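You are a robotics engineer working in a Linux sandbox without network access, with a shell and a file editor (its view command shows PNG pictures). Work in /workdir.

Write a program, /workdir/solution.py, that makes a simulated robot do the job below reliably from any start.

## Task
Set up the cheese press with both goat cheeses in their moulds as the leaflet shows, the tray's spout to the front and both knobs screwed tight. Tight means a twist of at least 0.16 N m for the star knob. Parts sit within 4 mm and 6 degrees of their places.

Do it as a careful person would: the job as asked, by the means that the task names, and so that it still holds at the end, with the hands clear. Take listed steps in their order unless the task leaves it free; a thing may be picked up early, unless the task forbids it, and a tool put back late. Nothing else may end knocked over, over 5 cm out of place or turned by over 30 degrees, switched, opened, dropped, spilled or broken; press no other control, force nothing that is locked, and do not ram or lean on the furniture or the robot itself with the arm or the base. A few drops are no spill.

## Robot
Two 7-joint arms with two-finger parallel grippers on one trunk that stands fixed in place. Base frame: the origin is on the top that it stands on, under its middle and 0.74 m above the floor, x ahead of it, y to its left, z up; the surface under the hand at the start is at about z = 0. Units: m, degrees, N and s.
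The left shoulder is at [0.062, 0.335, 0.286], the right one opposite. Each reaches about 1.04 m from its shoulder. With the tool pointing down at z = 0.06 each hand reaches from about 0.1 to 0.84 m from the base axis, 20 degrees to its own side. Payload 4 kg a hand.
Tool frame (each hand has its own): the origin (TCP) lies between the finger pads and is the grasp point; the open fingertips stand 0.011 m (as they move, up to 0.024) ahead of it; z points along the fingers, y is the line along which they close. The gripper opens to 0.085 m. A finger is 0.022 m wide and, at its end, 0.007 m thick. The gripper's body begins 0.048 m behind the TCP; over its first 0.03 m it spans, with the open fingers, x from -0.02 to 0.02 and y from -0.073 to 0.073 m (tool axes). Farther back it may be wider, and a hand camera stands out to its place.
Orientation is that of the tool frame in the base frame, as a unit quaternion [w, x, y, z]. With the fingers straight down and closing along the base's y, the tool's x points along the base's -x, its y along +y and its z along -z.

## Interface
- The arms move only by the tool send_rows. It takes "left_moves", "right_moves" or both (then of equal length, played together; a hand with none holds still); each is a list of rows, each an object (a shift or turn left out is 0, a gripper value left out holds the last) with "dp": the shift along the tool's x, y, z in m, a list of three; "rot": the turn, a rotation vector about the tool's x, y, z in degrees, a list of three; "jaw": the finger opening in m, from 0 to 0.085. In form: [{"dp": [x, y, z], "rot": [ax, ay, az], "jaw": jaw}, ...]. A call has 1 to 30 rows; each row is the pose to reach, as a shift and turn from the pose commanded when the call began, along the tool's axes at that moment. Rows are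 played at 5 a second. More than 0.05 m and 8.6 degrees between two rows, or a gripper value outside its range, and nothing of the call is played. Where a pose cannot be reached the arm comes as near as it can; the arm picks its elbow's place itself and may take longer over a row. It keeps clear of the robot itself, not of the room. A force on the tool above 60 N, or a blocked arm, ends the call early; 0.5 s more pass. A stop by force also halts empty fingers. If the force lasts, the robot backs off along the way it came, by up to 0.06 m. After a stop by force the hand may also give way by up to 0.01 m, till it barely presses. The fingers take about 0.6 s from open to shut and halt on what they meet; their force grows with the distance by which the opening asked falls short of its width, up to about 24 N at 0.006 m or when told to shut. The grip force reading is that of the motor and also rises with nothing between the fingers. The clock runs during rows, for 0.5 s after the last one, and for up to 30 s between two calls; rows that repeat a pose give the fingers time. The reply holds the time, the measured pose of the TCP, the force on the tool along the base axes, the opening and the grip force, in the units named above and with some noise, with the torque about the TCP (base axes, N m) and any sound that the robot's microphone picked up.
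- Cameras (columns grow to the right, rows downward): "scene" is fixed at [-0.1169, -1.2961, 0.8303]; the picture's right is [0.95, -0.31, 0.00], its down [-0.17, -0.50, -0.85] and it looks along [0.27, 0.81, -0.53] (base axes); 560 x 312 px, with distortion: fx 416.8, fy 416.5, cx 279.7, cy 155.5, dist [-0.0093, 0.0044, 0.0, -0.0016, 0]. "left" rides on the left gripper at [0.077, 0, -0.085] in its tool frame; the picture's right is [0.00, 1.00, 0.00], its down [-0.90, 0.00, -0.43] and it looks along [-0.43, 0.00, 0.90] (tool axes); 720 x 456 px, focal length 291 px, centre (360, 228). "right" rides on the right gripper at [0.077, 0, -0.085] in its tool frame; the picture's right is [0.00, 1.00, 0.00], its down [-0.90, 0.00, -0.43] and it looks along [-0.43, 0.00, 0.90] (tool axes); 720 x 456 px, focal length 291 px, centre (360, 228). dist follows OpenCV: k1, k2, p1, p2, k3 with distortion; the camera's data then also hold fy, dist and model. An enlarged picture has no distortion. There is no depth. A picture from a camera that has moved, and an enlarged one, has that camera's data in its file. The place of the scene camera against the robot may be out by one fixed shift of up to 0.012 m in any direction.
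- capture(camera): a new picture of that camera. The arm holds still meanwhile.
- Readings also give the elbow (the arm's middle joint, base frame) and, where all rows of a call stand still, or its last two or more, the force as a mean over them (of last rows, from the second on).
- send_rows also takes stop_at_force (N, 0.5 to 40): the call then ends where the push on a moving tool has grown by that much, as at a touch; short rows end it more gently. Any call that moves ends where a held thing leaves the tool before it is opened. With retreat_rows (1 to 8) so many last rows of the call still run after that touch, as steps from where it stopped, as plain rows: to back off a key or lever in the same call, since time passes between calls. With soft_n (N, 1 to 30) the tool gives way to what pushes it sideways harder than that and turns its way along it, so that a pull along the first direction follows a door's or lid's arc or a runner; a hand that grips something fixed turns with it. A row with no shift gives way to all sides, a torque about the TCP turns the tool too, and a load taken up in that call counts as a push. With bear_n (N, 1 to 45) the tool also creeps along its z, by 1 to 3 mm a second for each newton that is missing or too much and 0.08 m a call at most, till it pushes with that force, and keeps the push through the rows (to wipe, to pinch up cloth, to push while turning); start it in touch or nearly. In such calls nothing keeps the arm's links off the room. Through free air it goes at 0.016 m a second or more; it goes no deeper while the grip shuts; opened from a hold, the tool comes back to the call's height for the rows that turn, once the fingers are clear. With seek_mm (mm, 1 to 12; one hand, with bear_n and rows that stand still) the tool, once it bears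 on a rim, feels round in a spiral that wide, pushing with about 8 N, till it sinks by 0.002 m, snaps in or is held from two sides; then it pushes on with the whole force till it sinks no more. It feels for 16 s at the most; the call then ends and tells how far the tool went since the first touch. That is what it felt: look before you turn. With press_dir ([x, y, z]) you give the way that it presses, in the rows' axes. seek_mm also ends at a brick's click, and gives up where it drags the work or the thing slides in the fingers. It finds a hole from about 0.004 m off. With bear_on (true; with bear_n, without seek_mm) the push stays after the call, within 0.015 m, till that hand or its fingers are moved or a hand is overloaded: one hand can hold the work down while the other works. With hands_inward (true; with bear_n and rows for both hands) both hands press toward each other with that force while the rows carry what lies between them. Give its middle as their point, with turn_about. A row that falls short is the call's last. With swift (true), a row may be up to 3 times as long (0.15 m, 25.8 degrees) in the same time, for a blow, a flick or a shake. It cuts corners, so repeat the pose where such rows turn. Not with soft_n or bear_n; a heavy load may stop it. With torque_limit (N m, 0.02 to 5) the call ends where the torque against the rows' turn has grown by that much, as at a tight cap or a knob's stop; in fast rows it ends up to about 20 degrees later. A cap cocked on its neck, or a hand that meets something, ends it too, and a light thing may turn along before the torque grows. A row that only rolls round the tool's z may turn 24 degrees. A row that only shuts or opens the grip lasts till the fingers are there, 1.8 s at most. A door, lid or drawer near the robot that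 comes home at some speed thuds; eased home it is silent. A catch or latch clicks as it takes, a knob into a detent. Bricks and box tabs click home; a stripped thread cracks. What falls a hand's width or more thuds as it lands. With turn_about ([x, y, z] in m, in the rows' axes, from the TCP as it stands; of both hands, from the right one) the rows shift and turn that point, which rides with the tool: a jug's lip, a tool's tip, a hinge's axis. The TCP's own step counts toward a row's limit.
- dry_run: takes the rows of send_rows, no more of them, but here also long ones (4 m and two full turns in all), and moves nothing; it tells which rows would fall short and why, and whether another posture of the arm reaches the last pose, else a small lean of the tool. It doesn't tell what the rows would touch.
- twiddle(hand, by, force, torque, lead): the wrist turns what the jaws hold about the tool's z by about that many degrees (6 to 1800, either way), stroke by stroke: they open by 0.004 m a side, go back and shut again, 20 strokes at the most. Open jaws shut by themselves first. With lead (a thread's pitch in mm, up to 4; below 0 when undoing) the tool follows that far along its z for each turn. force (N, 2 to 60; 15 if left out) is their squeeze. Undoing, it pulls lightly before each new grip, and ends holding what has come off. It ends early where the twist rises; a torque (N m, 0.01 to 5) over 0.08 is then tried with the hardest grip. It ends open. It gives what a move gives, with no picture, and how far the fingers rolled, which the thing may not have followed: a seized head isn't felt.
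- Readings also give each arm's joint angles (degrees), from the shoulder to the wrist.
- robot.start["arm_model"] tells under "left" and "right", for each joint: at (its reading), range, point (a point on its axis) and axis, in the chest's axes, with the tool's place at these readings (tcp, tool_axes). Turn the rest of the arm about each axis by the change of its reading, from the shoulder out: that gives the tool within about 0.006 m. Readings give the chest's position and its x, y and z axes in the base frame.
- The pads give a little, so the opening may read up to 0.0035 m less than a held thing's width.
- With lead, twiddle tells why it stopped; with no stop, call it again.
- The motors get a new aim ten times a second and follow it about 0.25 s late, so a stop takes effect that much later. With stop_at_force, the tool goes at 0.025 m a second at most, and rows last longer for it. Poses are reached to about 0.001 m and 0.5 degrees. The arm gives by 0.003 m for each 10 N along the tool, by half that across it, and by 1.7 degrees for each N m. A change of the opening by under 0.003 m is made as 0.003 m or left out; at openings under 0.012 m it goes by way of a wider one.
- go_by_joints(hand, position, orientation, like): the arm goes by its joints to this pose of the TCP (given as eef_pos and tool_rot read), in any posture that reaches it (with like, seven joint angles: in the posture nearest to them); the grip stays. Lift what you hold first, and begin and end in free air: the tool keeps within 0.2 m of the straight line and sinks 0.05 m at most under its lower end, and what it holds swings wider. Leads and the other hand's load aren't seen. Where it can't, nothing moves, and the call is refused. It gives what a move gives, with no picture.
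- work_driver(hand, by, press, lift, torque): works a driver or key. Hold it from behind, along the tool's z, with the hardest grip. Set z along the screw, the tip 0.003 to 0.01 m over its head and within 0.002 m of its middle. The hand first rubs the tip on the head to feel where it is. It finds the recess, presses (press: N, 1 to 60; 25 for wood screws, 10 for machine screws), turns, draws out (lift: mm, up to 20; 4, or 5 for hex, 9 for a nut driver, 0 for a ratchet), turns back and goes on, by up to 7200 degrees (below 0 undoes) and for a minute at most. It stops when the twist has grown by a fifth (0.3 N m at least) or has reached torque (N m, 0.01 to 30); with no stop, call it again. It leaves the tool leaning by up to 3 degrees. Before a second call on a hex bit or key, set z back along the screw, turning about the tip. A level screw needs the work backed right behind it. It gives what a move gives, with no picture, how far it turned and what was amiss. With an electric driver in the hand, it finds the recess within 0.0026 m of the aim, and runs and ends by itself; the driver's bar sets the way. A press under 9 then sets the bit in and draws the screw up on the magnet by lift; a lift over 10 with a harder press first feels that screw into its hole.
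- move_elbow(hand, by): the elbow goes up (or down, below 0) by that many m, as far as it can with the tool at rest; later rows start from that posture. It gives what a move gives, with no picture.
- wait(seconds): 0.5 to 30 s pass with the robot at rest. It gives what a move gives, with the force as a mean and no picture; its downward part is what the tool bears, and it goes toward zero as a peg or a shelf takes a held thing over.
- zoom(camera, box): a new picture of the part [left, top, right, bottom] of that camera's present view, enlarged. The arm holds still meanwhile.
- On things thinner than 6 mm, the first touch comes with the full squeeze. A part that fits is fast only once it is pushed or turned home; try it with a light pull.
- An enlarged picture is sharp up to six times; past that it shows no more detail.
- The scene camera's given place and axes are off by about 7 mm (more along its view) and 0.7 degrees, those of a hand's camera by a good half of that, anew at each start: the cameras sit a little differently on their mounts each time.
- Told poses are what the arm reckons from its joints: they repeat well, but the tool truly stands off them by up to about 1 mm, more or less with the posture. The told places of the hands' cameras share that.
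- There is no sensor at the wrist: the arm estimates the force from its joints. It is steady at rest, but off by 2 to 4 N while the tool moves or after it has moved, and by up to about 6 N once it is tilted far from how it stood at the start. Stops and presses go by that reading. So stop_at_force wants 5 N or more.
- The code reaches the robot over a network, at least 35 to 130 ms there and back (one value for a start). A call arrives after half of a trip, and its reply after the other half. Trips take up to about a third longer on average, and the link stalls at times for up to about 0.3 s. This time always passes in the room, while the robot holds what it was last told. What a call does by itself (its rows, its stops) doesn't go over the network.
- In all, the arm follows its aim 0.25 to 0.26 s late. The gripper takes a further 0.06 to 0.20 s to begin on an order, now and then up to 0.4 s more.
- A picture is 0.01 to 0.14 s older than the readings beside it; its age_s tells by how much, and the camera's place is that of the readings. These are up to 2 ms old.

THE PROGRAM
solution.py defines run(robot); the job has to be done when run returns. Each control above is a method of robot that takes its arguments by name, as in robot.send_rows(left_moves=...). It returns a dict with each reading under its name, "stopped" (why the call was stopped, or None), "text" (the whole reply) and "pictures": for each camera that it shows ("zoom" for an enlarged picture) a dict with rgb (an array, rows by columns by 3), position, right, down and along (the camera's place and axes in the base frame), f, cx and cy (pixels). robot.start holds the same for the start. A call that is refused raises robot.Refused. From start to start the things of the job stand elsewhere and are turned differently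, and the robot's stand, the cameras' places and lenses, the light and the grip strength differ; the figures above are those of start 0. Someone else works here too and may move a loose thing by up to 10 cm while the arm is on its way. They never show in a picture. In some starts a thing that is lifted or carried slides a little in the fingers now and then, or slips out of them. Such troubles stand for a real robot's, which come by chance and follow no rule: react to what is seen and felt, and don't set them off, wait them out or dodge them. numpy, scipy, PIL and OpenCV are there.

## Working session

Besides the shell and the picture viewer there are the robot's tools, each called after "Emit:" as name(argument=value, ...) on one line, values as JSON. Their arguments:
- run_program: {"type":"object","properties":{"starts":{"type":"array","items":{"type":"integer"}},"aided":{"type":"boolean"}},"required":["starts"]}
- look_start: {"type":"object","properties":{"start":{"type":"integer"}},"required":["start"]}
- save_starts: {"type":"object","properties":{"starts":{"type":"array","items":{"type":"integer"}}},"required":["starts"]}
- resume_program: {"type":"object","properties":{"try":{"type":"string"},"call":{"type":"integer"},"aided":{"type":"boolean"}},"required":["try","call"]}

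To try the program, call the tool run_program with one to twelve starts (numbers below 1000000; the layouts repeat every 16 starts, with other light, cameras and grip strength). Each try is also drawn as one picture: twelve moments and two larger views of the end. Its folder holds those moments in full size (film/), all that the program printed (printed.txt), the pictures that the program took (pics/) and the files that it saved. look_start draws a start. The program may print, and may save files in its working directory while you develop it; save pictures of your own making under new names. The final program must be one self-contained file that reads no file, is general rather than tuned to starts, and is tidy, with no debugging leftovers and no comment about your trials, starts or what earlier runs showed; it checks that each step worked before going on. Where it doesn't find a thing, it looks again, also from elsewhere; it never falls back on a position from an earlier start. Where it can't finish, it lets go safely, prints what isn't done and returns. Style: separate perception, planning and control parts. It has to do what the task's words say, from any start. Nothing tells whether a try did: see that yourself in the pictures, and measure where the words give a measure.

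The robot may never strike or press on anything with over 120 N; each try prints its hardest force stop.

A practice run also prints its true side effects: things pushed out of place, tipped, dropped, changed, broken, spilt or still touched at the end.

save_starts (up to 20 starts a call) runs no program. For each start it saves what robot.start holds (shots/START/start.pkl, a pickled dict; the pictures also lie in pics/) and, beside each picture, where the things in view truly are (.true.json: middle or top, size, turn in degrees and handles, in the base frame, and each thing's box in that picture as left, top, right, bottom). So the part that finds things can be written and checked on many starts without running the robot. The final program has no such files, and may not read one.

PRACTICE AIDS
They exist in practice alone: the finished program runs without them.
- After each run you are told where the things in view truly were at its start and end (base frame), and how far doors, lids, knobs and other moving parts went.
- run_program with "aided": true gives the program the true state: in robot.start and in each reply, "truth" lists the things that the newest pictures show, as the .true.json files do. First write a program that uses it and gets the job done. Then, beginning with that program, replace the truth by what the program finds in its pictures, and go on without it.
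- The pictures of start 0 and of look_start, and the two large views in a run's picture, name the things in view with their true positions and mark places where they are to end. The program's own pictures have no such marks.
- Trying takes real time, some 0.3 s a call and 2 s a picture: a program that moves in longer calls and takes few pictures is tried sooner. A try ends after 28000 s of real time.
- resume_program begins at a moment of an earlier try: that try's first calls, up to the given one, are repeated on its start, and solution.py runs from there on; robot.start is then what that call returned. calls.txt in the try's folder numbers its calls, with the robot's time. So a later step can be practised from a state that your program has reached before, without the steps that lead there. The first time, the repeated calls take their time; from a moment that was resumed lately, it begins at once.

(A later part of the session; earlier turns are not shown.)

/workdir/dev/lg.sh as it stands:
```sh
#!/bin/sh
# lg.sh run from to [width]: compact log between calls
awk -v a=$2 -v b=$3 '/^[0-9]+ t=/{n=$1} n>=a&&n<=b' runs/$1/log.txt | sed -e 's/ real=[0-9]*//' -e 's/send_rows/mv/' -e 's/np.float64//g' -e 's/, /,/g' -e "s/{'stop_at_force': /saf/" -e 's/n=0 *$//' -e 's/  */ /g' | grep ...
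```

```bash
cd /workdir && for p in "1 374 386" "7 326 334" "13 380 390"; do set -- $p; dev/lg.sh 017_start$1 $2 $3 330 | sed -e "s/{'by': //" -e "s/'torque': 0.25,'lead': 1.25}//" -e 's/F=.*j=/j=/' | grep -v "capture\|# press" | cut -c1-260; echo; done
```

```text
 # measure knob 0.85 1.0 1.0 [ 0.3 1.1 -0.4] [-0.3 0. -0.2]
375 t=674.7 mv r n=3 p=[302.3,132.8,190.6] j=[62,34,0,81,0,65,-15]
376 t=676.9 mv r n=8 saf8} p=[303.1,132.8,169.8] j=[62,36,0,82,0,62,-15]
377 t=677.9 mv r n=2 p=[303.8,133.3,169.8] j=[62,36,-1,82,0,62,-14]
378 t=678.8 mv r n=2 p=[303.1,133.4,169.9] j=[62,36,-1,83,0,62,-15]
379 t=679.8 mv r n=2 p=[302.9,132.5,169.9] j=[62,36,-1,82,0,63,-14]
380 t=716.5 twiddle r n=0 540.0, p=[303.8,133.6,168.7] j=[83,39,36,84,-24,65,-175] fingers rolled: 540.0 strokes: 4
381 t=718.8 mv r n=26 p=[303.6,132.6,176.1] j=[97,81,117,84,-83,118,-175] right hand out of reach,approached as far as the arm can: row 6 (row 6: joint 6,7 at its end (1 is at the shoulder); short by 0.002 m and 8.0 degrees)
 # SETBACK the right arm fell short of a pose
382 t=720.1 mv r n=2 p=[303.7,132.8,176.4] j=[97,81,117,84,-83,118,-175]
383 t=721.5 mv r n=3 p=[303.6,131.5,196.3] j=[96,79,117,82,-82,118,-176]
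 # scene [('leaf',828,193,-139,0.97),('pres',360,196,-132,0.84)] [-1.5 1.3]
385 t=723.0 mv r n=4 p=[303.9,130.2,203.7] j=[97,77,116,81,-80,118,-176] right hand out of reach,approached as far as the arm can: row 1 (row 1: joint 6,7 at its end (1 is at the shoulder); short by 0.009 m and 0.0 degrees)
 # SETBACK the right arm fell short of a pose
386 t=724.0 mv r n=4 p=[303.6,128.5,227.3] j=[97,74,116,80,-78,117,-176] right hand out of reach,approached as far as the arm can: row 2 (row 2: joint 6,7 at its end (1 is at the shoulder); short by 0.019 m and 0.0 degrees)
 # SETBACK the right arm fell short of a pose

 # measure knob 0.8 1.0 1.0 [ 0.8 -0.9 0.4] [-0. -0. 0.3]
327 t=613.0 mv r n=3 p=[205.0,-238.9,188.9] j=[31,-9,0,140,0,50,33]
328 t=614.9 mv r n=7 saf8} p=[205.7,-237.1,169.8] j=[31,-6,-1,142,0,44,33]
329 t=616.1 mv r n=2 p=[204.7,-238.7,168.6] j=[31,-6,-1,142,0,44,33]
330 t=617.0 mv r n=2 p=[205.2,-237.9,169.7] j=[31,-6,-1,142,0,44,33]
331 t=653.6 twiddle r n=0 540.0, p=[205.6,-236.9,167.6] j=[2,-6,-27,142,-4,44,-142] fingers rolled: 540.0 strokes: 4
332 t=658.5 mv r n=26 p=[206.2,-237.0,200.9] j=[-108,-74,-31,137,-32,111,-176] right hand out of reach,approached as far as the arm can: row 21 (row 21: the arm would meet the robot's body; short by 0.002 m and 8.0 degrees)
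 # SETBACK the right arm fell short of a pose
333 t=658.5 dry_run r n=8 right hand would fall short: row 1,2 (row 1: joint 6,7 at its end (1 is at the shoulder); short by 0.143 m and 0.0 degrees; another posture of the arm reaches the last pose)
334 t=658.5 dry_run r n=8 right hand would fall short: row 1,2 (row 1: joint 6,7 at its end (1 is at the shoulder); short by 0.143 m and 0.0 degrees; another posture of the arm reaches the last pose)

380 t=800.1 mv r n=3 p=[582.9,-297.2,188.9] j=[5,35,3,80,-2,65,2]
381 t=802.2 mv r n=7 saf8} p=[583.3,-297.4,169.3] j=[6,36,3,82,-2,62,2]
382 t=803.2 mv r n=2 p=[583.4,-297.5,169.7] j=[5,36,3,83,-2,61,2]
383 t=804.3 mv r n=2 p=[582.8,-296.8,168.5] j=[5,36,3,82,-2,62,2]
384 t=805.3 mv r n=2 p=[582.1,-298.0,169.9] j=[5,36,3,82,-2,62,2]
385 t=842.1 twiddle r n=0 540.0, p=[581.9,-297.6,168.4] j=[30,41,46,84,-31,68,-155] fingers rolled: 540.0 strokes: 4
386 t=844.8 mv r n=26 p=[580.4,-297.8,179.1] j=[38,81,117,84,-83,117,-175] right hand out of reach,approached as far as the arm can: row 8 (row 8: joint 6,7 at its end (1 is at the shoulder); short by 0.002 m and 8.0 degrees)
 # SETBACK the right arm fell short of a pose
387 t=846.0 mv r n=2 p=[580.5,-298.0,179.3] j=[38,81,117,84,-83,117,-175]
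388 t=847.6 mv r n=3 p=[579.5,-298.6,199.3] j=[38,78,117,82,-81,118,-175]
 # scene [('leaf',700,149,-83,0.59),('pres',555,-217,-71,0.79)] [-1.9 -0.6]
390 t=849.3 mv r n=4 p=[579.1,-299.5,206.9] j=[38,77,117,81,-80,118,-175] right hand out of reach,approached as far as the arm can: row 1 (row 1: joint 6,7 at its end (1 is at the shoulder); short by 0.008 m and 0.0 degrees)
 # SETBACK the right arm fell short of a pose
```

```bash
cd /workdir; wc -l src/*.py; cat src/00_head.py src/10_geometry.py src/20_parts.py
```

```text
   20 src/00_head.py
  168 src/10_geometry.py
  279 src/20_parts.py
  114 src/30_perception.py
  354 src/32_fit.py
  177 src/35_scene.py
  371 src/40_planning.py
  178 src/50_control.py
  387 src/60_job.py
 2048 total
"""Sets up the cheese press: tray, drain plate, moulds, cheeses, followers, beam and knobs.

Perception fits edge models of the parts to the hand cameras' pictures, planning picks hands,
grips and routes, and control moves the arms. The job at the end ties the three together.
"""
from contextlib import suppress
from dataclasses import dataclass
from functools import cached_property
from itertools import pairwise, product

import cv2
import numpy as np
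from numpy.linalg import inv, norm
from scipy.optimize import least_squares
from scipy.spatial.transform import Rotation

MM = 0.001
CORNERS = [(-1, -1), (1, -1), (1, 1), (-1, 1)]


# ----------------------------------------------------------------------------
# Geometry
# ----------------------------------------------------------------------------

def frame(position=(0, 0, 0), rotation=None):
    pose = np.eye(4)
    pose[:3, 3] = position
    if rotation is not None:
        pose[:3, :3] = rotation
    return pose


def turn(vector):
    """Rotation matrix of a rotation vector in degrees."""
    return cv2.Rodrigues(np.radians(np.array(vector, float)))[0]


def turn_between(first, second):
    """Rotation vector, in degrees and in the axes of `first`, that leads to `second`."""
    return Rotation.from_matrix(first[:3, :3].T @ second[:3, :3]).as_rotvec(degrees=True)


def blend(first, second, share):
    return frame(first[:3, 3] + share * (second[:3, 3] - first[:3, 3]),
                 first[:3, :3] @ turn(share * turn_between(first, second)))


def upright(x=0.0, y=0.0, z=0.0, yaw=0.0):
    return frame((x, y, z), turn((0, 0, yaw)))


def nudge(six):
    """Small rigid motion from a shift in mm and a rotation vector in degrees."""
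    return frame(np.array(six[:3]) * MM, turn(six[3:]))


def shifted(pose, shift):
    return frame(shift) @ pose


def raised(pose, height):
    return shifted(pose, (0, 0, height))


def at_height(pose, z):
    return raised(pose, z - pose[2, 3])


def carry(pose, points):
    return np.asarray(points) @ pose[:3, :3].T + pose[:3, 3]


def wrap(angle, period=360.0):
    return (angle + period / 2) % period - period / 2


def yaw_of(pose):
    """Turn about the vertical, read from the y axis so that it serves parts and tools alike."""
    return np.degrees(np.arctan2(-pose[0, 1], pose[1, 1]))


def lean_of(pose):
    return np.degrees(np.arccos(np.clip(pose[2, 2], -1, 1)))


def levelled(pose, z):
    return upright(*pose[:2, 3], z, yaw_of(pose))


def gap(first, second):
    """Level distance between two poses."""
    return norm(first[:2, 3] - second[:2, 3])


def unit(vectors):
    return vectors / (norm(vectors, axis=-1, keepdims=True) + 1e-12)


def tool_pose(position, yaw):
    """Pose of a tool that points straight down."""
    return frame(position, turn((0, 0, yaw)) @ np.diag([-1.0, 1.0, -1.0]))


class Shape:
    """The edges and solids of a part in its own frame. Built in mm, kept in m."""

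    def __init__(self, spacing=2.0):
        self.spacing = spacing
        self.points = np.zeros((0, 3))
        self.tangents = np.zeros((0, 3))
        self.blocks = []
        self.drums = []

    def curve(self, points):
        points = np.array(points, float)
        self.points = np.vstack([self.points, (points[1:] + points[:-1]) / 2 * MM])
        self.tangents = np.vstack([self.tangents, unit(np.diff(points, axis=0))])

    def line(self, start, end):
        count = max(3, int(norm(np.subtract(end, start)) / self.spacing))
        self.curve(np.linspace(start, end, count + 3)[1:-1])

    def chain(self, corners, z):
        for start, end in zip(corners, corners[1:]):
            self.line((*start, z), (*end, z))

    def rectangle(self, half_x, half_y, z):
        self.chain([(a * half_x, b * half_y) for a, b in CORNERS + CORNERS[:1]], z)

    def circle(self, radius, z, x=0.0, y=0.0):
        angle = np.linspace(0, 2 * np.pi, max(17, int(2 * np.pi * radius / self.spacing)))
        radius = radius / np.cos(angle[1] / 2)
        self.curve(np.c_[x + radius * np.cos(angle), y + radius * np.sin(angle), 0 * angle + z])

    def block(self, corner, opposite):
        self.blocks.append((np.minimum(corner, opposite) * MM, np.maximum(corner, opposite) * MM))

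    def drum(self, radius, bottom, top, x=0.0, y=0.0, bore=0.0, flanks=True):
        self.drums.append((np.array([x, y]) * MM, radius * MM, bore * MM, bottom * MM, top * MM,
                           flanks))

    def edges(self, eye):
        """Edge points and their tangents as seen from `eye`, the flanks of drums included."""
        points, tangents = [self.points], [self.tangents]
        for centre, radius, _, bottom, top, flanks in self.drums:
            away = eye[:2] - centre
            if not flanks or norm(away) < 1.2 * radius:
                continue
            heights = np.arange(bottom + MM, top - MM / 2, self.spacing * MM)
            for side in (-1, 1):
                angle = np.arctan2(away[1], away[0]) + side * np.arccos(radius / norm(away))
                spot = centre + radius * np.array([np.cos(angle), np.sin(angle)])
                points.append(np.c_[np.tile(spot, (len(heights), 1)), heights])
                tangents.append(np.tile([0.0, 0.0, 1.0], (len(heights), 1)))
        points, tangents = np.vstack(points), np.vstack(tangents)
        seen = ~self.hides(eye, points, -0.25 * MM)
        return points[seen], tangents[seen]

    def hides(self, eye, points, margin):
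        """Which points have a solid, grown by `margin`, between them and the eye."""
        ray = eye - points
        ray = np.where(np.abs(ray) < 1e-9, 1e-9, ray)
        hidden = np.zeros(len(points), bool)
        for low, high in self.blocks:
            ends = np.stack([(low - margin - points) / ray, (high + margin - points) / ray])
            enter, leave = ends.min(0).max(1), ends.max(0).min(1)
            hidden |= np.minimum(leave, 1) > np.maximum(enter, 0)
        square = (ray[:, :2] ** 2).sum(1)
        for centre, radius, bore, bottom, top, _ in self.drums:
            offset = points[:, :2] - centre
            middle = -(offset * ray[:, :2]).sum(1) / square
            miss = (offset ** 2).sum(1) - middle ** 2 * square
            half = np.sqrt(np.maximum((radius + margin) ** 2 - miss, 0) / square)
            hollow = np.sqrt(np.maximum((bore - margin) ** 2 * (bore > 0) - miss, 0) / square)
            ends = (np.array([[bottom - margin], [top + margin]]) - points[:, 2]) / ray[:, 2]
            enter = np.maximum(np.maximum(ends.min(0), 0), middle - half)
            leave = np.minimum(np.minimum(ends.max(0), 1), middle + half)
            hidden |= (leave > enter) & ((enter < middle - hollow) | (leave > middle + hollow))
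        return hidden

    def distance(self, points):
        """Distance of each point from the nearest solid, negative inside."""
        excess = [np.maximum(low - points, points - high) for low, high in self.blocks]
        for centre, radius, _, bottom, top, _ in self.drums:
            level = norm(points[:, :2] - centre, axis=1) - radius
            excess.append(np.c_[level, np.maximum(bottom - points[:, 2], points[:, 2] - top)])
        return np.min([norm(np.maximum(out, 0), axis=1) + np.minimum(out.max(1), 0)
                       for out in excess], axis=0)

# ----------------------------------------------------------------------------
# The parts of the press and the hand, as models
# ----------------------------------------------------------------------------

ROD_X, ROD_TOP = 85, 151
SEAT_X = 35
PITCH = 1.25
CAMERA_MOUNT = frame((0.077, 0, -0.085), turn((0, -25.5, 0)) @ turn((0, 0, 90)))


def base_shape():
    shape = Shape(3.0)
    shape.rectangle(114.6, 61.6, 30.7)
    shape.block((-114.6, -61.6, 0), (114.6, 61.6, 30.7))
    for a, b in CORNERS:
        shape.circle(3.1, 33, 50 * a, 43 * b)
    for x in (-ROD_X, ROD_X):
        shape.circle(11.4, 32, x)
        shape.circle(2.43, ROD_TOP, x)
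        shape.drum(4, 34, ROD_TOP - 2, x)
    return shape


def tray_shape():
    shape = Shape(3.0)
    for x, y, spout in ((73, 39, 12.9), (70.3, 36.3, 10.2)):
        shape.chain([(-spout, -y), (-x, -y), (-x, y), (x, y), (x, -y), (spout, -y)], 17)
        for side in (-1, 1):
            shape.line((side * spout, -40, 12), (side * spout, -71, 12))
    shape.line((-10, -70.7, 4), (10, -70.7, 4))
    shape.block((-73, -39, 0), (73, 39, 4))
    shape.block((-12.9, -70.7, 0), (12.9, -39, 4))
    shape.block((-73, 36.3, 0), (73, 39, 17))
    for side in (-1, 1):
        shape.block((side * 70.3, -39, 0), (side * 73, 39, 17))
        shape.block((side * 10.2, -39, 0), (side * 73, -36.3, 17))
    return shape


def plate_shape():
    shape = Shape(3.0)
    shape.rectangle(69, 35, 6)
    shape.block((-69, -35, 0), (69, 35, 6))
    shape.rectangle(1.96, 14.65, 26.9)
    shape.block((-1.96, -14.65, 6), (1.96, 14.65, 26.9))
    for x in (-SEAT_X, SEAT_X):
        shape.circle(33.1, 9.7, x)
    shape.spacing = 8.0
    for x in (-SEAT_X, SEAT_X):
        for slot in range(-3, 4):
            length = (23.1, 22.3, 19.7, 14.4)[abs(slot)]
            for edge in (x + 6 * slot - 1.04, x + 6 * slot + 1.04):
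                shape.line((edge, -length, 6.1), (edge, length, 6.1))
    return shape


def mould_shape():
    shape = Shape()
    shape.circle(28.9, 56)
    shape.circle(27, 56)
    shape.circle(26.2, 0)
    shape.drum(28.9, 0, 56, bore=26.2)
    return shape


def cheese_shape():
    shape = Shape()
    shape.circle(24.3, 34)
    shape.circle(25, 1)
    shape.drum(25, 1, 33.5)
    return shape


def follower_shape():
    shape = Shape()
    shape.circle(25.2, 8.7)
    shape.circle(10, 44)
    shape.drum(25.2, 0, 8.7, flanks=False)
    shape.drum(11, 10, 43)
    return shape


def beam_shape():
    shape = Shape(3.0)
    shape.rectangle(105, 17, 18)
    shape.block((-105, -17, 0), (105, 17, 18))
    shape.spacing = 0.8
    for x in (-ROD_X, ROD_X):
        shape.circle(4.85, 18, x)
    return shape


def knob_shape():
    shape = Shape()
    for radius, z, count in ((17.86, 16.1, 61), (4.07, 17.7, 25)):
        angle = np.linspace(0, 2 * np.pi, count)
        lobed = radius * (1 + 0.069 * np.cos(6 * angle))
        shape.curve(np.c_[lobed * np.cos(angle), lobed * np.sin(angle), 0 * angle + z])
    shape.drum(17.5, 0, 16, flanks=False)
    return shape


def leaflet_shape():
    shape = Shape(8.0)
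    shape.chain([(-210, -96), (210, -96)], 0)
    shape.chain([(-210, 36), (210, 36)], 265)
    for x in (-210, 210):
        shape.line((x, -96, 0), (x, 36, 265))
    for z in range(0, 265, 20):
        shape.block((-210, -96 + z / 2, 0), (210, 96, min(z + 20, 265)))
    return shape


def fingertip(opening):
    """How far the fingertips stand ahead of the TCP; they swing forward as they close."""
    return np.interp(opening, (0.02, 0.035, 0.05, 0.06, 0.07, 0.085),
                     (0.024, 0.023, 0.0207, 0.0188, 0.016, 0.0108))


def gripper_shape(opening):
    """The solids of the gripper in the tool frame, for what they hide from its camera."""
    shape = Shape()
    inner, tip = opening / 2 / MM, fingertip(opening) / MM
    shape.block((-30, -45, -120), (16, 45, -54))
    for side in (-1, 1):
        shape.block((-11, side * inner, tip - 38), (11, side * (inner + 7), tip))
        shape.block((-7, side * (inner + 6), tip - 50), (7, side * (inner + 15), tip - 10))
        shape.block((-19, side * (inner * 0.55 + 4), -90), (19, side * (inner + 10), tip - 54))
        shape.block((-14, side * (inner + 2), -90), (14, side * (inner + 31), tip - 48))
        shape.block((-14, side * inner, -90), (14, side * (60 + inner / 3), -50))
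    return shape


def hand_balls(opening):
    """Balls (x, y, z, radius) in the tool frame that fill out the hand, for keeping it clear."""
    inner, tip = opening / 2 / MM, fingertip(opening) / MM
    balls = [(0, 0, -88, 40), (0, 0, -140, 46), (0, 0, -200, 48), (0, 0, -260, 50),
             (55, 0, -125, 26)]
    for side in (-1, 1):
        balls += [(79, side * 8, -102, 21), (56, side * 24, -158, 22), (-41, side * 8, -97, 12),
                  (-41, side * 8, -115, 12)]
        balls += [(x, side * (inner + 4), tip - 4, 4) for x in (-7, 0, 7)]
        balls += [(0, side * (inner + 8), tip - 22, 8), (0, side * (inner + 10), tip - 42, 12),
                  (0, side * (inner + 20), tip - 58, 14), (0, side * (42 + inner / 3), -78, 18)]
    return np.array(balls) * MM


def robot_shape(shoulders):
    """The mast and the columns that the arms stand on."""
    shape = Shape()
    shape.drum(50, 0, 60, flanks=False)
    shape.block((-110, -28, 60), (62, 28, 118))
    for z in range(100, 700, 100):
        shape.drum(28, z, z + 100, 10 - z / 5, flanks=False)
    for shoulder in shoulders:
        shape.drum(50, 0, 340, *shoulder[:2] / MM, flanks=False)
    return shape


# Colours as ranges of warmth, greenness and lightness, all in logs relative to the table.
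TABLE = ((-0.25, 0.17), (-0.07, 0.07), (-0.8, 0.7))
GREY = ((0.15, 0.45), (-0.06, 0.05), (-0.6, 2.0))
PAPER = ((0.15, 0.5), (-0.06, 0.06), (0.0, 2.0))
STEEL = ((-0.25, 0.65), (-0.1, 0.1), (-1.0, 2.0))
CREAM = ((0.36, 0.72), (0.035, 0.2), (-0.4, 2.0))
WOOD = ((0.64, 1.35), (-0.12, 0.18), (-0.9, 1.0))
RED = ((0.6, 3.0), (-1.5, -0.18), (-2.0, 1.0))
GREEN = ((-0.6, 0.35), (0.17, 1.2), (-1.6, 1.0))


@dataclass(frozen=True)
class Grip:
    """How a part is held and set in. Lengths in mm."""
    width: float            # of the part between the pads
    opening: float          # of the jaws on the way in
    release: float          # of the jaws on the way out
    squeeze: float          # asked of the jaws while holding
    tips: float             # height of the fingertips over the part's underside
    entry: float            # height over its seat at which the part meets its guides
    yaws: tuple = (0,)      # of the tool against the part
    setback: float = 0.0    # of the TCP from the part's middle, away from the camera
    lean: float = 0.0       # degrees by which the hand has to lean to pass between the rods
    drop: float = 0.0       # height over its seat at which it is let go


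@dataclass(frozen=True, eq=False)
class Kind:
    """A sort of thing. Lengths in mm."""
    name: str
    shape: Shape
    count: int = 1
    height: float = 0.0
    radius: float = 0.0     # of the circle round it
    period: float = 0.0     # degrees after which it looks the same; 0 where it is round
    outline: tuple = ()     # heights of the edges that it is recognised by
    colour: tuple = GREY
    probes: list = ()       # points that show the colour
    blanks: list = ()       # points that do not
    levels: tuple = (0,)    # heights at which it may be found standing
    grip: Grip = None


def ring(radius, z, count=8):
    return [(radius * np.cos(a), radius * np.sin(a), z)
            for a in np.linspace(0, 2 * np.pi, count, endpoint=False)]


def patch(xs, ys, z):
    return [(x, y, z) for x, y in product(xs, ys)]


LEAFLET = Kind("leaflet", leaflet_shape(), height=265, radius=232, period=360, outline=(0,),
               colour=PAPER,
               probes=patch(range(-200, 201, 25), (-90,), 12) + patch((-200, 200), (-66,), 60)
               + patch((-200, 200), (-36,), 120),
               blanks=patch((-235, -222, 222, 235), (-92,), 4) + patch((-150, 0, 150), (-108,), 0))
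BASE = Kind("press base", base_shape(), height=151, radius=131, period=180, outline=(30.7,),
            probes=patch((-104, -80, -35, 35, 80, 104), (-53, 53), 30.7)
            + patch((-104, 104), (-20, 20), 30.7))
TRAY = Kind("tray", tray_shape(), height=17, radius=83, period=360, outline=(17, 12), colour=STEEL,
            probes=patch((-50, 0, 50), (-20, 20), 17),
            grip=Grip(78, 85, 85, 68, tips=4, entry=9, yaws=(0, 180), setback=26, lean=-1.5))
PLATE = Kind("drain plate", plate_shape(), height=28, radius=78, period=180, outline=(6, 9.7),
             colour=GREEN, probes=patch((-62, -35, 0, 35, 62), (-28, 28), 6),
             grip=Grip(4.5, 30, 20, 0, tips=12, entry=13, yaws=(90,)))
MOULD = Kind("mould", mould_shape(), count=2, height=56, radius=29, outline=(56,),
             probes=ring(27.5, 56), grip=Grip(58, 80, 70, 48, tips=36, entry=6))
CHEESE = Kind("cheese", cheese_shape(), count=2, height=34, radius=25, outline=(34,), colour=CREAM,
              probes=ring(16, 34), levels=(10, 0),
              grip=Grip(50, 70, 58, 47.6, tips=20, entry=56, drop=38.5))
FOLLOWER = Kind("follower", follower_shape(), count=2, height=44, radius=25, outline=(8.7, 44),
                colour=WOOD, probes=ring(19, 8.7), grip=Grip(22, 45, 34, 12, tips=27, entry=22))
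BEAM = Kind("beam", beam_shape(), height=18, radius=107, period=180, outline=(18,), colour=WOOD,
            probes=patch((-96, -65, -30, 0, 30, 65, 96), (-9, 9), 18),
            blanks=patch((-ROD_X, ROD_X), (0,), 18) + patch((-60, 60), (-36, 36), 9),
            grip=Grip(34, 56, 48, 24, tips=4, entry=32))
KNOB = Kind("knob", knob_shape(), count=2, height=18, radius=19, period=60, outline=(16.1,),
            colour=RED, probes=ring(11, 16.1), grip=Grip(37, 56, 48, 26, tips=5, entry=6))
PARTS = (TRAY, PLATE, MOULD, CHEESE, FOLLOWER, BEAM, KNOB)

# For each part: what it is set on, and its seats in that thing's frame, in mm.
SEATS = {
    TRAY: (BASE, [(0, 0, 31)]),
    PLATE: (TRAY, [(0, 0, 4)]),
    MOULD: (PLATE, [(-SEAT_X, 0, 6), (SEAT_X, 0, 6)]),
    CHEESE: (MOULD, [(0, 0, 0)]),
    FOLLOWER: (MOULD, [(0, 0, 34)]),
    BEAM: (BASE, [(0, 0, 119)]),
    KNOB: (BASE, [(-ROD_X, 0, 145), (ROD_X, 0, 145)]),
}


@dataclass(eq=False)
class Thing:
    kind: Kind
    pose: np.ndarray
    merit: float = 0.0      # how well a picture bore it out

    def hides(self, eye, points, margin):
        inverse = inv(self.pose)
        return self.kind.shape.hides(carry(inverse, eye), carry(inverse, points), margin)

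    def distance(self, points):
        return self.kind.shape.distance(carry(inv(self.pose), points))

    def at(self, pose):
        return Thing(self.kind, pose, self.merit)

    def moved(self, motion):
        return self.at(motion @ self.pose)


def facing(pose, yaw, kind):
    """A part's pose, turned as near to this yaw as its symmetry allows."""
    change = wrap(yaw - yaw_of(pose))
    if kind.period > 90:
        change = kind.period * round(change / kind.period)
    return pose @ upright(yaw=change)
```

```bash
cd /workdir; cat src/40_planning.py
```

```text
# ----------------------------------------------------------------------------
# Planning
# ----------------------------------------------------------------------------

OPEN = 0.085
MAX_TWIST = 160
TRAVEL = 0.178      # height at which the fingertips, or a load's underside, cross the table
WALL = 0.02         # how far a hand may stand out over a far edge of the table
TILTS = (0, -8, 8, -16, 16, -24, 24)


class Reach:
    """Where an arm can go with its elbow up. Twist is 0 with the camera on the far side."""

    def __init__(self, start, name):
        model = start["arm_model"][name]
        chest = frame(start["chest position"], np.transpose(start["chest axes"]))
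        joints = carry(chest, model["point"])
        self.shoulder = np.r_[joints[0, :2], joints[1, 2]]
        self.upper = norm(joints[3] - joints[1])
        self.fore = norm(joints[5] - joints[3])
        self.hand = norm(carry(chest, model["tcp"]) - joints[5])
        bends = np.cos(np.radians(model["range"][3]))
        self.longest, self.shortest = np.sqrt(
            self.upper ** 2 + self.fore ** 2 + 2 * self.upper * self.fore * bends)
        self.wrist_bend = model["range"][5][1]
        self.swing_sense = np.sign(model["axis"][0][2])
        self.roll_sense = -np.sign(np.dot(model["axis"][6], model["tool_axes"][2]))

    def wrist(self, pose):
        return pose[:3, 3] - self.hand * pose[:3, 2] - self.shoulder

    def azimuth(self, pose):
        x, y, _ = self.wrist(pose)
        return np.degrees(np.arctan2(y, x))

    def twist(self, pose, near=0.0):
        return near + wrap(yaw_of(pose) - self.azimuth(pose) - 180 - near)

    def twisted(self, position, twist):
        """The upright pose with this twist."""
        return tool_pose(position, self.azimuth(tool_pose(position, 0)) + 180 + twist)

    def station(self, azimuth, radius, z, twist=0.0):
        return self.twisted(carry(upright(*self.shoulder[:2], z, azimuth), (radius, 0, 0)), twist)

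    def margin(self, pose):
        """About how far, in m, the pose lies inside the arm's range."""
        wrist = self.wrist(pose)
        span, level = norm(wrist), norm(wrist[:2])
        cosine = (span ** 2 + self.fore ** 2 - self.upper ** 2) / (2 * span * self.fore)
        rise = np.arctan2(wrist[2], level) - np.arccos(np.clip(cosine, -1, 1))
        forearm = np.r_[np.cos(rise) * wrist[:2] / level, np.sin(rise)]
        bend = np.degrees(np.arccos(np.clip(forearm @ pose[:3, 2], -1, 1)))
        return min(span - self.shortest, self.longest - span, (self.wrist_bend - bend) * 2 * MM,
                   level - 0.13)

    def lowered(self, pose):
        """The pose, or, where that is too far away, the highest one under it that is not."""
        while self.margin(pose) < 0.008 and norm(self.wrist(pose)[:2]) > 0.4 and pose[2, 3] > 0:
            pose = raised(pose, -0.005)
        return pose

    def crossing(self, start, twist, goal, bow=0.0):
        """Poses from start to goal that pass round the shoulder and spare the wrist's end stop."""
        yaws = [self.azimuth(start) + twist, self.azimuth(goal) + self.twist(goal)]
        leans = [upright(yaw=-yaw - 180) @ pose for yaw, pose in zip(yaws, (start, goal))]
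        radii = [norm(pose[:2, 3] - self.shoulder[:2]) for pose in (start, goal)]
        poses = []
        for share in np.linspace(0, 1, 19):
            spot = start[:3, 3] + share * (goal[:3, 3] - start[:3, 3])
            out = spot[:2] - self.shoulder[:2]
            radius = max(norm(out), min(np.interp(share, (0, 1), radii), 0.27))
            spot[:2] = self.shoulder[:2] + unit(out) * (radius + bow * np.sin(np.pi * share))
            yaw = np.interp(share, (0, 1), yaws) + 180
            poses.append(self.lowered(frame(spot, turn((0, 0, yaw)) @ blend(*leans, share)[:3, :3])))
        return poses


def arm_gap(reach, pose, other_reach, other_pose):
    """Level distance between two arms, each taken as the line from its shoulder to its hand."""
    lines = [np.linspace(arm.shoulder[:2], at[:2, 3], 12)
             for arm, at in ((reach, pose), (other_reach, other_pose))]
    return norm(lines[0][:, None] - lines[1], axis=2).min()


def effort(arm, pose):
    """About how many seconds an arm takes to a pose."""
    return max(gap(pose, arm.pose) / 0.2, abs(arm.reach.twist(pose) - arm.twist) / 40)


def alike(first, second, distance, angle):
    return gap(first, second) < distance and norm(turn_between(first, second)) < angle


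def hold_on(kind, yaw, tilt):
    """The tool's pose in the frame of a part that it holds, tilted about its closing line."""
    grip = kind.grip
    tips = tool_pose((0, 0, (grip.tips + 11 * abs(np.sin(np.radians(tilt)))) * MM), yaw)
    return (tips @ frame((-grip.setback * MM, 0, 0), turn((0, tilt + grip.lean, 0)))
            @ frame((0, 0, -fingertip(grip.width * MM))))


def hold_of(load):
    """The tool's pose on its load. Where the rods fix the hand's lean, the part levels itself."""
    hold = inv(load.pose)
    tilt = turn_between(hold, hold_on(load.kind, yaw_of(hold), 0))
    if load.kind.grip.lean and norm(tilt) < 6:
        return frame(rotation=turn(hold[:3, :3] @ tilt)) @ hold
    return hold


def turned_alike(pose, kind):
    """The poses that a part's symmetry makes as good as this one."""
    step = kind.period if kind.period > 90 else 15
    return [pose @ upright(yaw=yaw) for yaw in np.arange(0, 360, step)]


def bulk(opening, load=None):
    """Balls in the tool frame that fill out the hand and outline its load."""
    if load is None:
        return hand_balls(opening)
    points = load.kind.shape.points[::5]
    points = carry(load.pose, np.vstack([points, points * (1, 1, 0)]))
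    return np.vstack([hand_balls(opening), np.c_[points, np.zeros(len(points))]])


def swept(poses, balls):
    """The middles and radii of the balls at all of these poses."""
    return np.vstack([carry(pose, balls[:, :3]) for pose in poses]), np.tile(balls[:, 3], len(poses))


def travel_height(pose, balls):
    """The height of the TCP at which everything on a hand clears the press."""
    return TRAVEL + (balls[:, 3] - balls[:, :3] @ pose[2, :3]).max()


def overhead(reach, pose, balls):
    """The pose over a working pose that the hand comes to and looks from."""
    return reach.lowered(at_height(pose, max(travel_height(pose, balls), pose[2, 3] + 0.02)))


def best_first(options):
    """Sorts tuples that begin with a cost, and leaves out those whose cost is infinite."""
    return sorted((option for option in options if option[0] < np.inf), key=lambda option: option[0])


@dataclass
class Pick:
    """A way to take a part."""
    cost: float
    arm: object
    thing: Thing
    pose: np.ndarray    # of the tool
    hold: np.ndarray    # of the tool in the part's frame
    place: np.ndarray   # of the tool at the seat; None where the part has to be put aside first


class Planner:
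    """Chooses where to look from, which hand takes a part and how, and the ways between."""

    def __init__(self, scene, arms):
        self.scene = scene
        self.arms = arms
        self.failures = []  # arms, and the poses at which they had no luck

    def other(self, arm):
        return self.arms[arm is self.arms[0]]

    # Costs

    def over_edge(self, poses, balls):
        points, radii = swept(poses, balls)
        return (self.scene.table.overhang(points)[1] + radii).max()

    def crowding(self, poses, balls, least, ample, without=None, wall=WALL):
        """A cost for each thing that the balls come nearer to than is ample; inf under `least`."""
        points, radii = swept(poses, balls)
        over_edge = self.over_edge(poses, balls)
        cost = np.inf if over_edge > wall else max(over_edge + 0.02, 0) / 0.02
        for thing in self.scene.things(without):
            near = norm(points[:, :2] - thing.pose[:2, 3], axis=1) < thing.kind.radius * MM + 0.1
            room = (thing.distance(points[near]) - radii[near]).min(initial=1)
            cost += np.inf if room < least else 3 * max(1 - room / ample, 0) ** 2
        return cost

    def stance(self, arm, pose, opening, lift, without=None):
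        """What it costs to work at a pose, and to come to it from `lift` above."""
        column = [raised(pose, height) for height in np.linspace(0, lift, 8)]
        margin, twist = min(map(arm.reach.margin, column[::7])), abs(arm.reach.twist(pose))
        if margin < 0.006 or twist > MAX_TWIST:
            return np.inf
        trespass = max(0.33 - norm(pose[:2, 3] - self.other(arm).reach.shoulder[:2]), 0)
        ill_luck = sum(0.5 + (tried is arm) * (0.5 + 2 * alike(pose, failed, 0.03, 25))
                       for tried, failed in self.failures if gap(pose, failed) < 0.03)
        return (2 * max(1 - margin / 0.05, 0) + (twist / MAX_TWIST) ** 4 + 12 * trespass + ill_luck
                + self.crowding(column, hand_balls(opening), 0.0015, 0.02, without))

    # Ways

    def route(self, arm, goal, pick=None):
        """Legs up, across and down from where the arm is, or from a pick; None without a way."""
        start, twist, load = arm.pose, arm.twist, arm.load
        if pick:
            start, twist, load = pick.pose, arm.reach.twist(pick.pose), pick.thing.at(inv(pick.hold))
        balls = bulk(OPEN, load)
        wall = max(WALL, self.over_edge([start], balls) + 0.003)
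        lowest = max(max(pose[2, 3], travel_height(pose, balls)) for pose in (start, goal))
        best, best_cost = None, np.inf
        for rise, bow in product((0, 0.06, 0.12, 0.18), (0, -0.05, -0.1, 0.1)):
            cost = 6 * rise + 4 * abs(bow)
            if cost < best_cost:
                poses = arm.reach.crossing(at_height(start, lowest + rise), twist,
                                           at_height(goal, lowest + rise), bow)
                cost += self.crowding(poses[1:], balls, 0.004, 0.025, pick and pick.thing, wall)
                if cost < best_cost and min(map(arm.reach.margin, poses[1:-1])) > 0:
                    best, best_cost = poses, cost
        return best and [[start, best[0]], best, [best[-1], goal]]

    def in_the_open(self, pose):
        """Whether a hand here is well clear of the walls and of the mast."""
        return self.scene.table.overhang(pose[None, :3, 3])[1, 0] < -0.13 and norm(pose[:2, 3]) > 0.2

    def parkings(self, arm, poses):
        """Better places than its own for the other arm to wait while this one passes the poses."""
        idle = self.other(arm)

        def room(spot):
            return min(arm_gap(arm.reach, pose, idle.reach, spot) for pose in poses)

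        def cost(spot):
            over_edge = max(self.scene.table.overhang(spot[None, :3, 3])[0, 0] + 0.1, 0)
            return 0.15 * over_edge + 0.003 * effort(idle, spot) - min(room(spot), 0.4)

        present = room(idle.pose)
        if present > 0.3:
            return []
        spots = [idle.reach.station(azimuth, 0.26, 0.42) for azimuth in range(-110, 111, 10)]
        return sorted((spot for spot in spots if self.in_the_open(spot)
                       and room(spot) > present + 0.02), key=cost)

    # Places to look from

    def lookouts(self):
        """(cost, arm, pose) for the places to look for parts from, the most promising first."""
        table, options = self.scene.table, []
        interest, tall = table.interest(), self.scene.fixtures + self.scene.press
        for arm, azimuth, radius, twist in product(self.arms, range(-108, 109, 18),
                                                   (0.26, 0.38, 0.5), (-120, -60, 0, 60, 120)):
            pose = arm.reach.station(azimuth, radius, 0.36, twist)
            if (arm.reach.margin(pose) > 0.01 and self.in_the_open(pose) and not arm.load
                    and table.overhang(pose[None, :3, 3])[0, 0] < 0.08):
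                gain = interest[table.covered(Sight(arm.camera, pose, OPEN), tall)].sum()
                other = self.other(arm)
                in_the_way = arm_gap(arm.reach, pose, other.reach, other.pose) < 0.3
                options.append((-gain / (6 + effort(arm, pose) + 4 * in_the_way), arm, pose))
        return best_first(options)

    def base_lookouts(self):
        """(cost, arm, pose) for the places that show the base and a long face of it."""
        base, options = self.scene.base, []
        for arm, side, along, away, twist in product(self.arms, (-1, 1), (-0.1, 0, 0.1),
                                                     (0.14, 0.22, 0.3), range(-150, 151, 30)):
            pose = arm.reach.twisted(carry(base.pose, (along, side * away, 0.21)), twist)
            if (arm.reach.margin(pose) > 0.01 and self.in_the_open(pose) and not arm.load
                    and effort(arm, pose) > 0.4
                    and self.crowding([pose], hand_balls(OPEN), 0.02, 0.02) < np.inf):
                sight = Sight(arm.camera, pose, OPEN)
                whole = sight.shows(carry(base.pose, BASE.shape.points)).mean()
                merit = whole * face_in_view(sight, base, side, self.scene.things(base))
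                options.append((0.02 * effort(arm, pose) - merit, arm, pose))
        return best_first(options)

    def calibration_poses(self, arm, thing):
        """Poses over a thing that differ in turn, height and place; None if there is no room."""
        x, y = thing.pose[:2, 3] - arm.reach.shoulder[:2]
        radius, sense = np.clip(np.hypot(x, y), 0.28, 0.6), 1 if arm.twist < 0 else -1
        poses = [arm.reach.station(np.degrees(np.arctan2(y, x) + sense * aside / radius), radius, z,
                                   sense * twist)
                 for aside, z, twist in ((0, 0.21, -100), (0.1, 0.3, -30), (-0.08, 0.2, 30),
                                         (0, 0.29, 100))]
        outline = carry(thing.pose, thing.kind.shape.points)
        shown = min(Sight(arm.camera, pose, OPEN).shows(outline).mean() for pose in poses)
        usable = (shown > 0.4 and min(map(arm.reach.margin, poses)) > 0.005
                  and self.crowding(poses, hand_balls(OPEN), 0.015, 0.015) < 2)
        return poses if usable else None

    def sighting(self, arm, pose):
        """A pose over this one, or beside that, from which the base shows past the load."""
        balls = bulk(OPEN, arm.load)
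        above = overhead(arm.reach, pose, balls)
        outline = carry(self.scene.base.pose, BASE.shape.points)

        def cost(pose):
            sight = Sight(arm.camera, pose, arm.opening)
            screens = [arm.load.moved(pose), *self.scene.fitted.values()]
            shown = unhidden(sight, outline, screens, 2 * MM).mean()
            return (self.stance(arm, pose, OPEN, 0) + self.crowding([pose], balls, 0, 0.02)
                    + 5 * gap(pose, above) + gap(pose, arm.pose) - 20 * min(shown, 0.28))

        shifts = [(0, 0, 0), (-0.08, 0, 0), (0, -0.11, 0), (0, 0.11, 0), (0, -0.16, 0), (0, 0.16, 0)]
        return min((above @ frame(shift) for shift in shifts), key=cost)

    # Taking and setting down

    def placings(self, arm, kind, hold, seats):
        """(cost, key, tool pose) for each way to set a held part on the seats, the best first."""
        options = []
        for key, seat in seats:
            lift = max(TRAVEL - 0.01 - seat[2, 3], 0.02) if seat[2, 3] > 0.02 else 0.08
            for pose in turned_alike(seat, kind):
                cost = self.stance(arm, pose @ hold, kind.grip.release * MM, lift)
                options.append((cost, key, pose @ hold))
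        return best_first(options)

    def seatings(self, arm, kind, hold):
        """The ways to set a held part into the press."""
        if lean_of(hold) < 173:
            return []
        seats = [(index, raised(self.scene.seat(kind, index), kind.grip.drop * MM))
                 for index in self.scene.free_seats(kind)]
        return self.placings(arm, kind, hold, seats)

    def asides(self, arm, kind, hold):
        """The ways to put a held part on the table, where a hand that can seat it can take it."""
        table, things = self.scene.table, self.scene.things()
        regrips = list(product(self.arms, [hold_on(kind, yaw, 0) for yaw in kind.grip.yaws]))
        regrips = [(taker, regrip) for taker, regrip in regrips
                   if self.seatings(taker, kind, regrip)] or regrips
        spots = table.spots[table.bare]
        rooms = np.min([norm(spots[:, None] - table.spots[~table.bare], axis=2).min(1)]
                       + [thing.distance(spots + (0, 0, 0.01)) for thing in things], axis=0)
        options = []
        for spot, room in zip(spots, rooms - kind.radius * MM):
            pose = tool_pose(spot + (0, 0, 0.05), 0)
            margin = min(arm.reach.margin(pose), max(taker.reach.margin(pose) for taker, _ in regrips))
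            if room > 0.005 and margin > 0.02:
                options.append((0.03 * gap(pose, arm.pose) - min(room, 0.06) - min(margin, 0.08), spot))
        yaws = range(0, int(kind.period), 45) if kind.period > 90 else (0,)
        seats = [[(None, upright(*spot, yaw))] for _, spot in best_first(options)[:4] for yaw in yaws]
        return best_first(
            (cost + onward, None, pose) for seat in seats
            for onward, _, _ in best_first(way for taker, regrip in regrips
                                           for way in self.placings(taker, kind, regrip, seat))[:1]
            for cost, _, pose in self.placings(arm, kind, hold, seat))

    def picks(self, kind):
        """The ways to take a loose part of this kind, the best first."""
        options = []
        for arm, yaw, tilt in product(self.arms, kind.grip.yaws, TILTS):
            hold = hold_on(kind, yaw, tilt)
            seatings = self.seatings(arm, kind, hold)
            onward, _, place = seatings[0] if seatings else (8 + abs(tilt) / 6, None, None)
            for thing in self.scene.of_kind(kind):
                for pose in turned_alike(thing.pose, kind):
                    pose = pose @ hold
                    lift = max(kind.height - kind.grip.tips + 20, 50) * MM
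                    cost = (self.stance(arm, pose, kind.grip.opening * MM, lift, thing) + onward
                            + 0.1 * effort(arm, pose) + (not arm.camera.calibrated) - 2 * thing.merit)
                    options.append(Pick(cost, arm, thing, pose, hold, place))
        return sorted((pick for pick in options if pick.cost < np.inf), key=lambda pick: pick.cost)

    def turnings(self, knob):
        """(cost, arm, tool pose) for the ways to take hold of a knob on its rod."""
        hold = hold_on(KNOB, 0, 0)
        return best_first((cost + 0.1 * effort(arm, pose) + (arm.reach.twist(pose) / 90) ** 2
                           + 5 * (not arm.camera.calibrated), arm, pose)
                          for arm in self.arms
                          for cost, _, pose in self.placings(arm, KNOB, hold, [(None, knob.pose)]))
```

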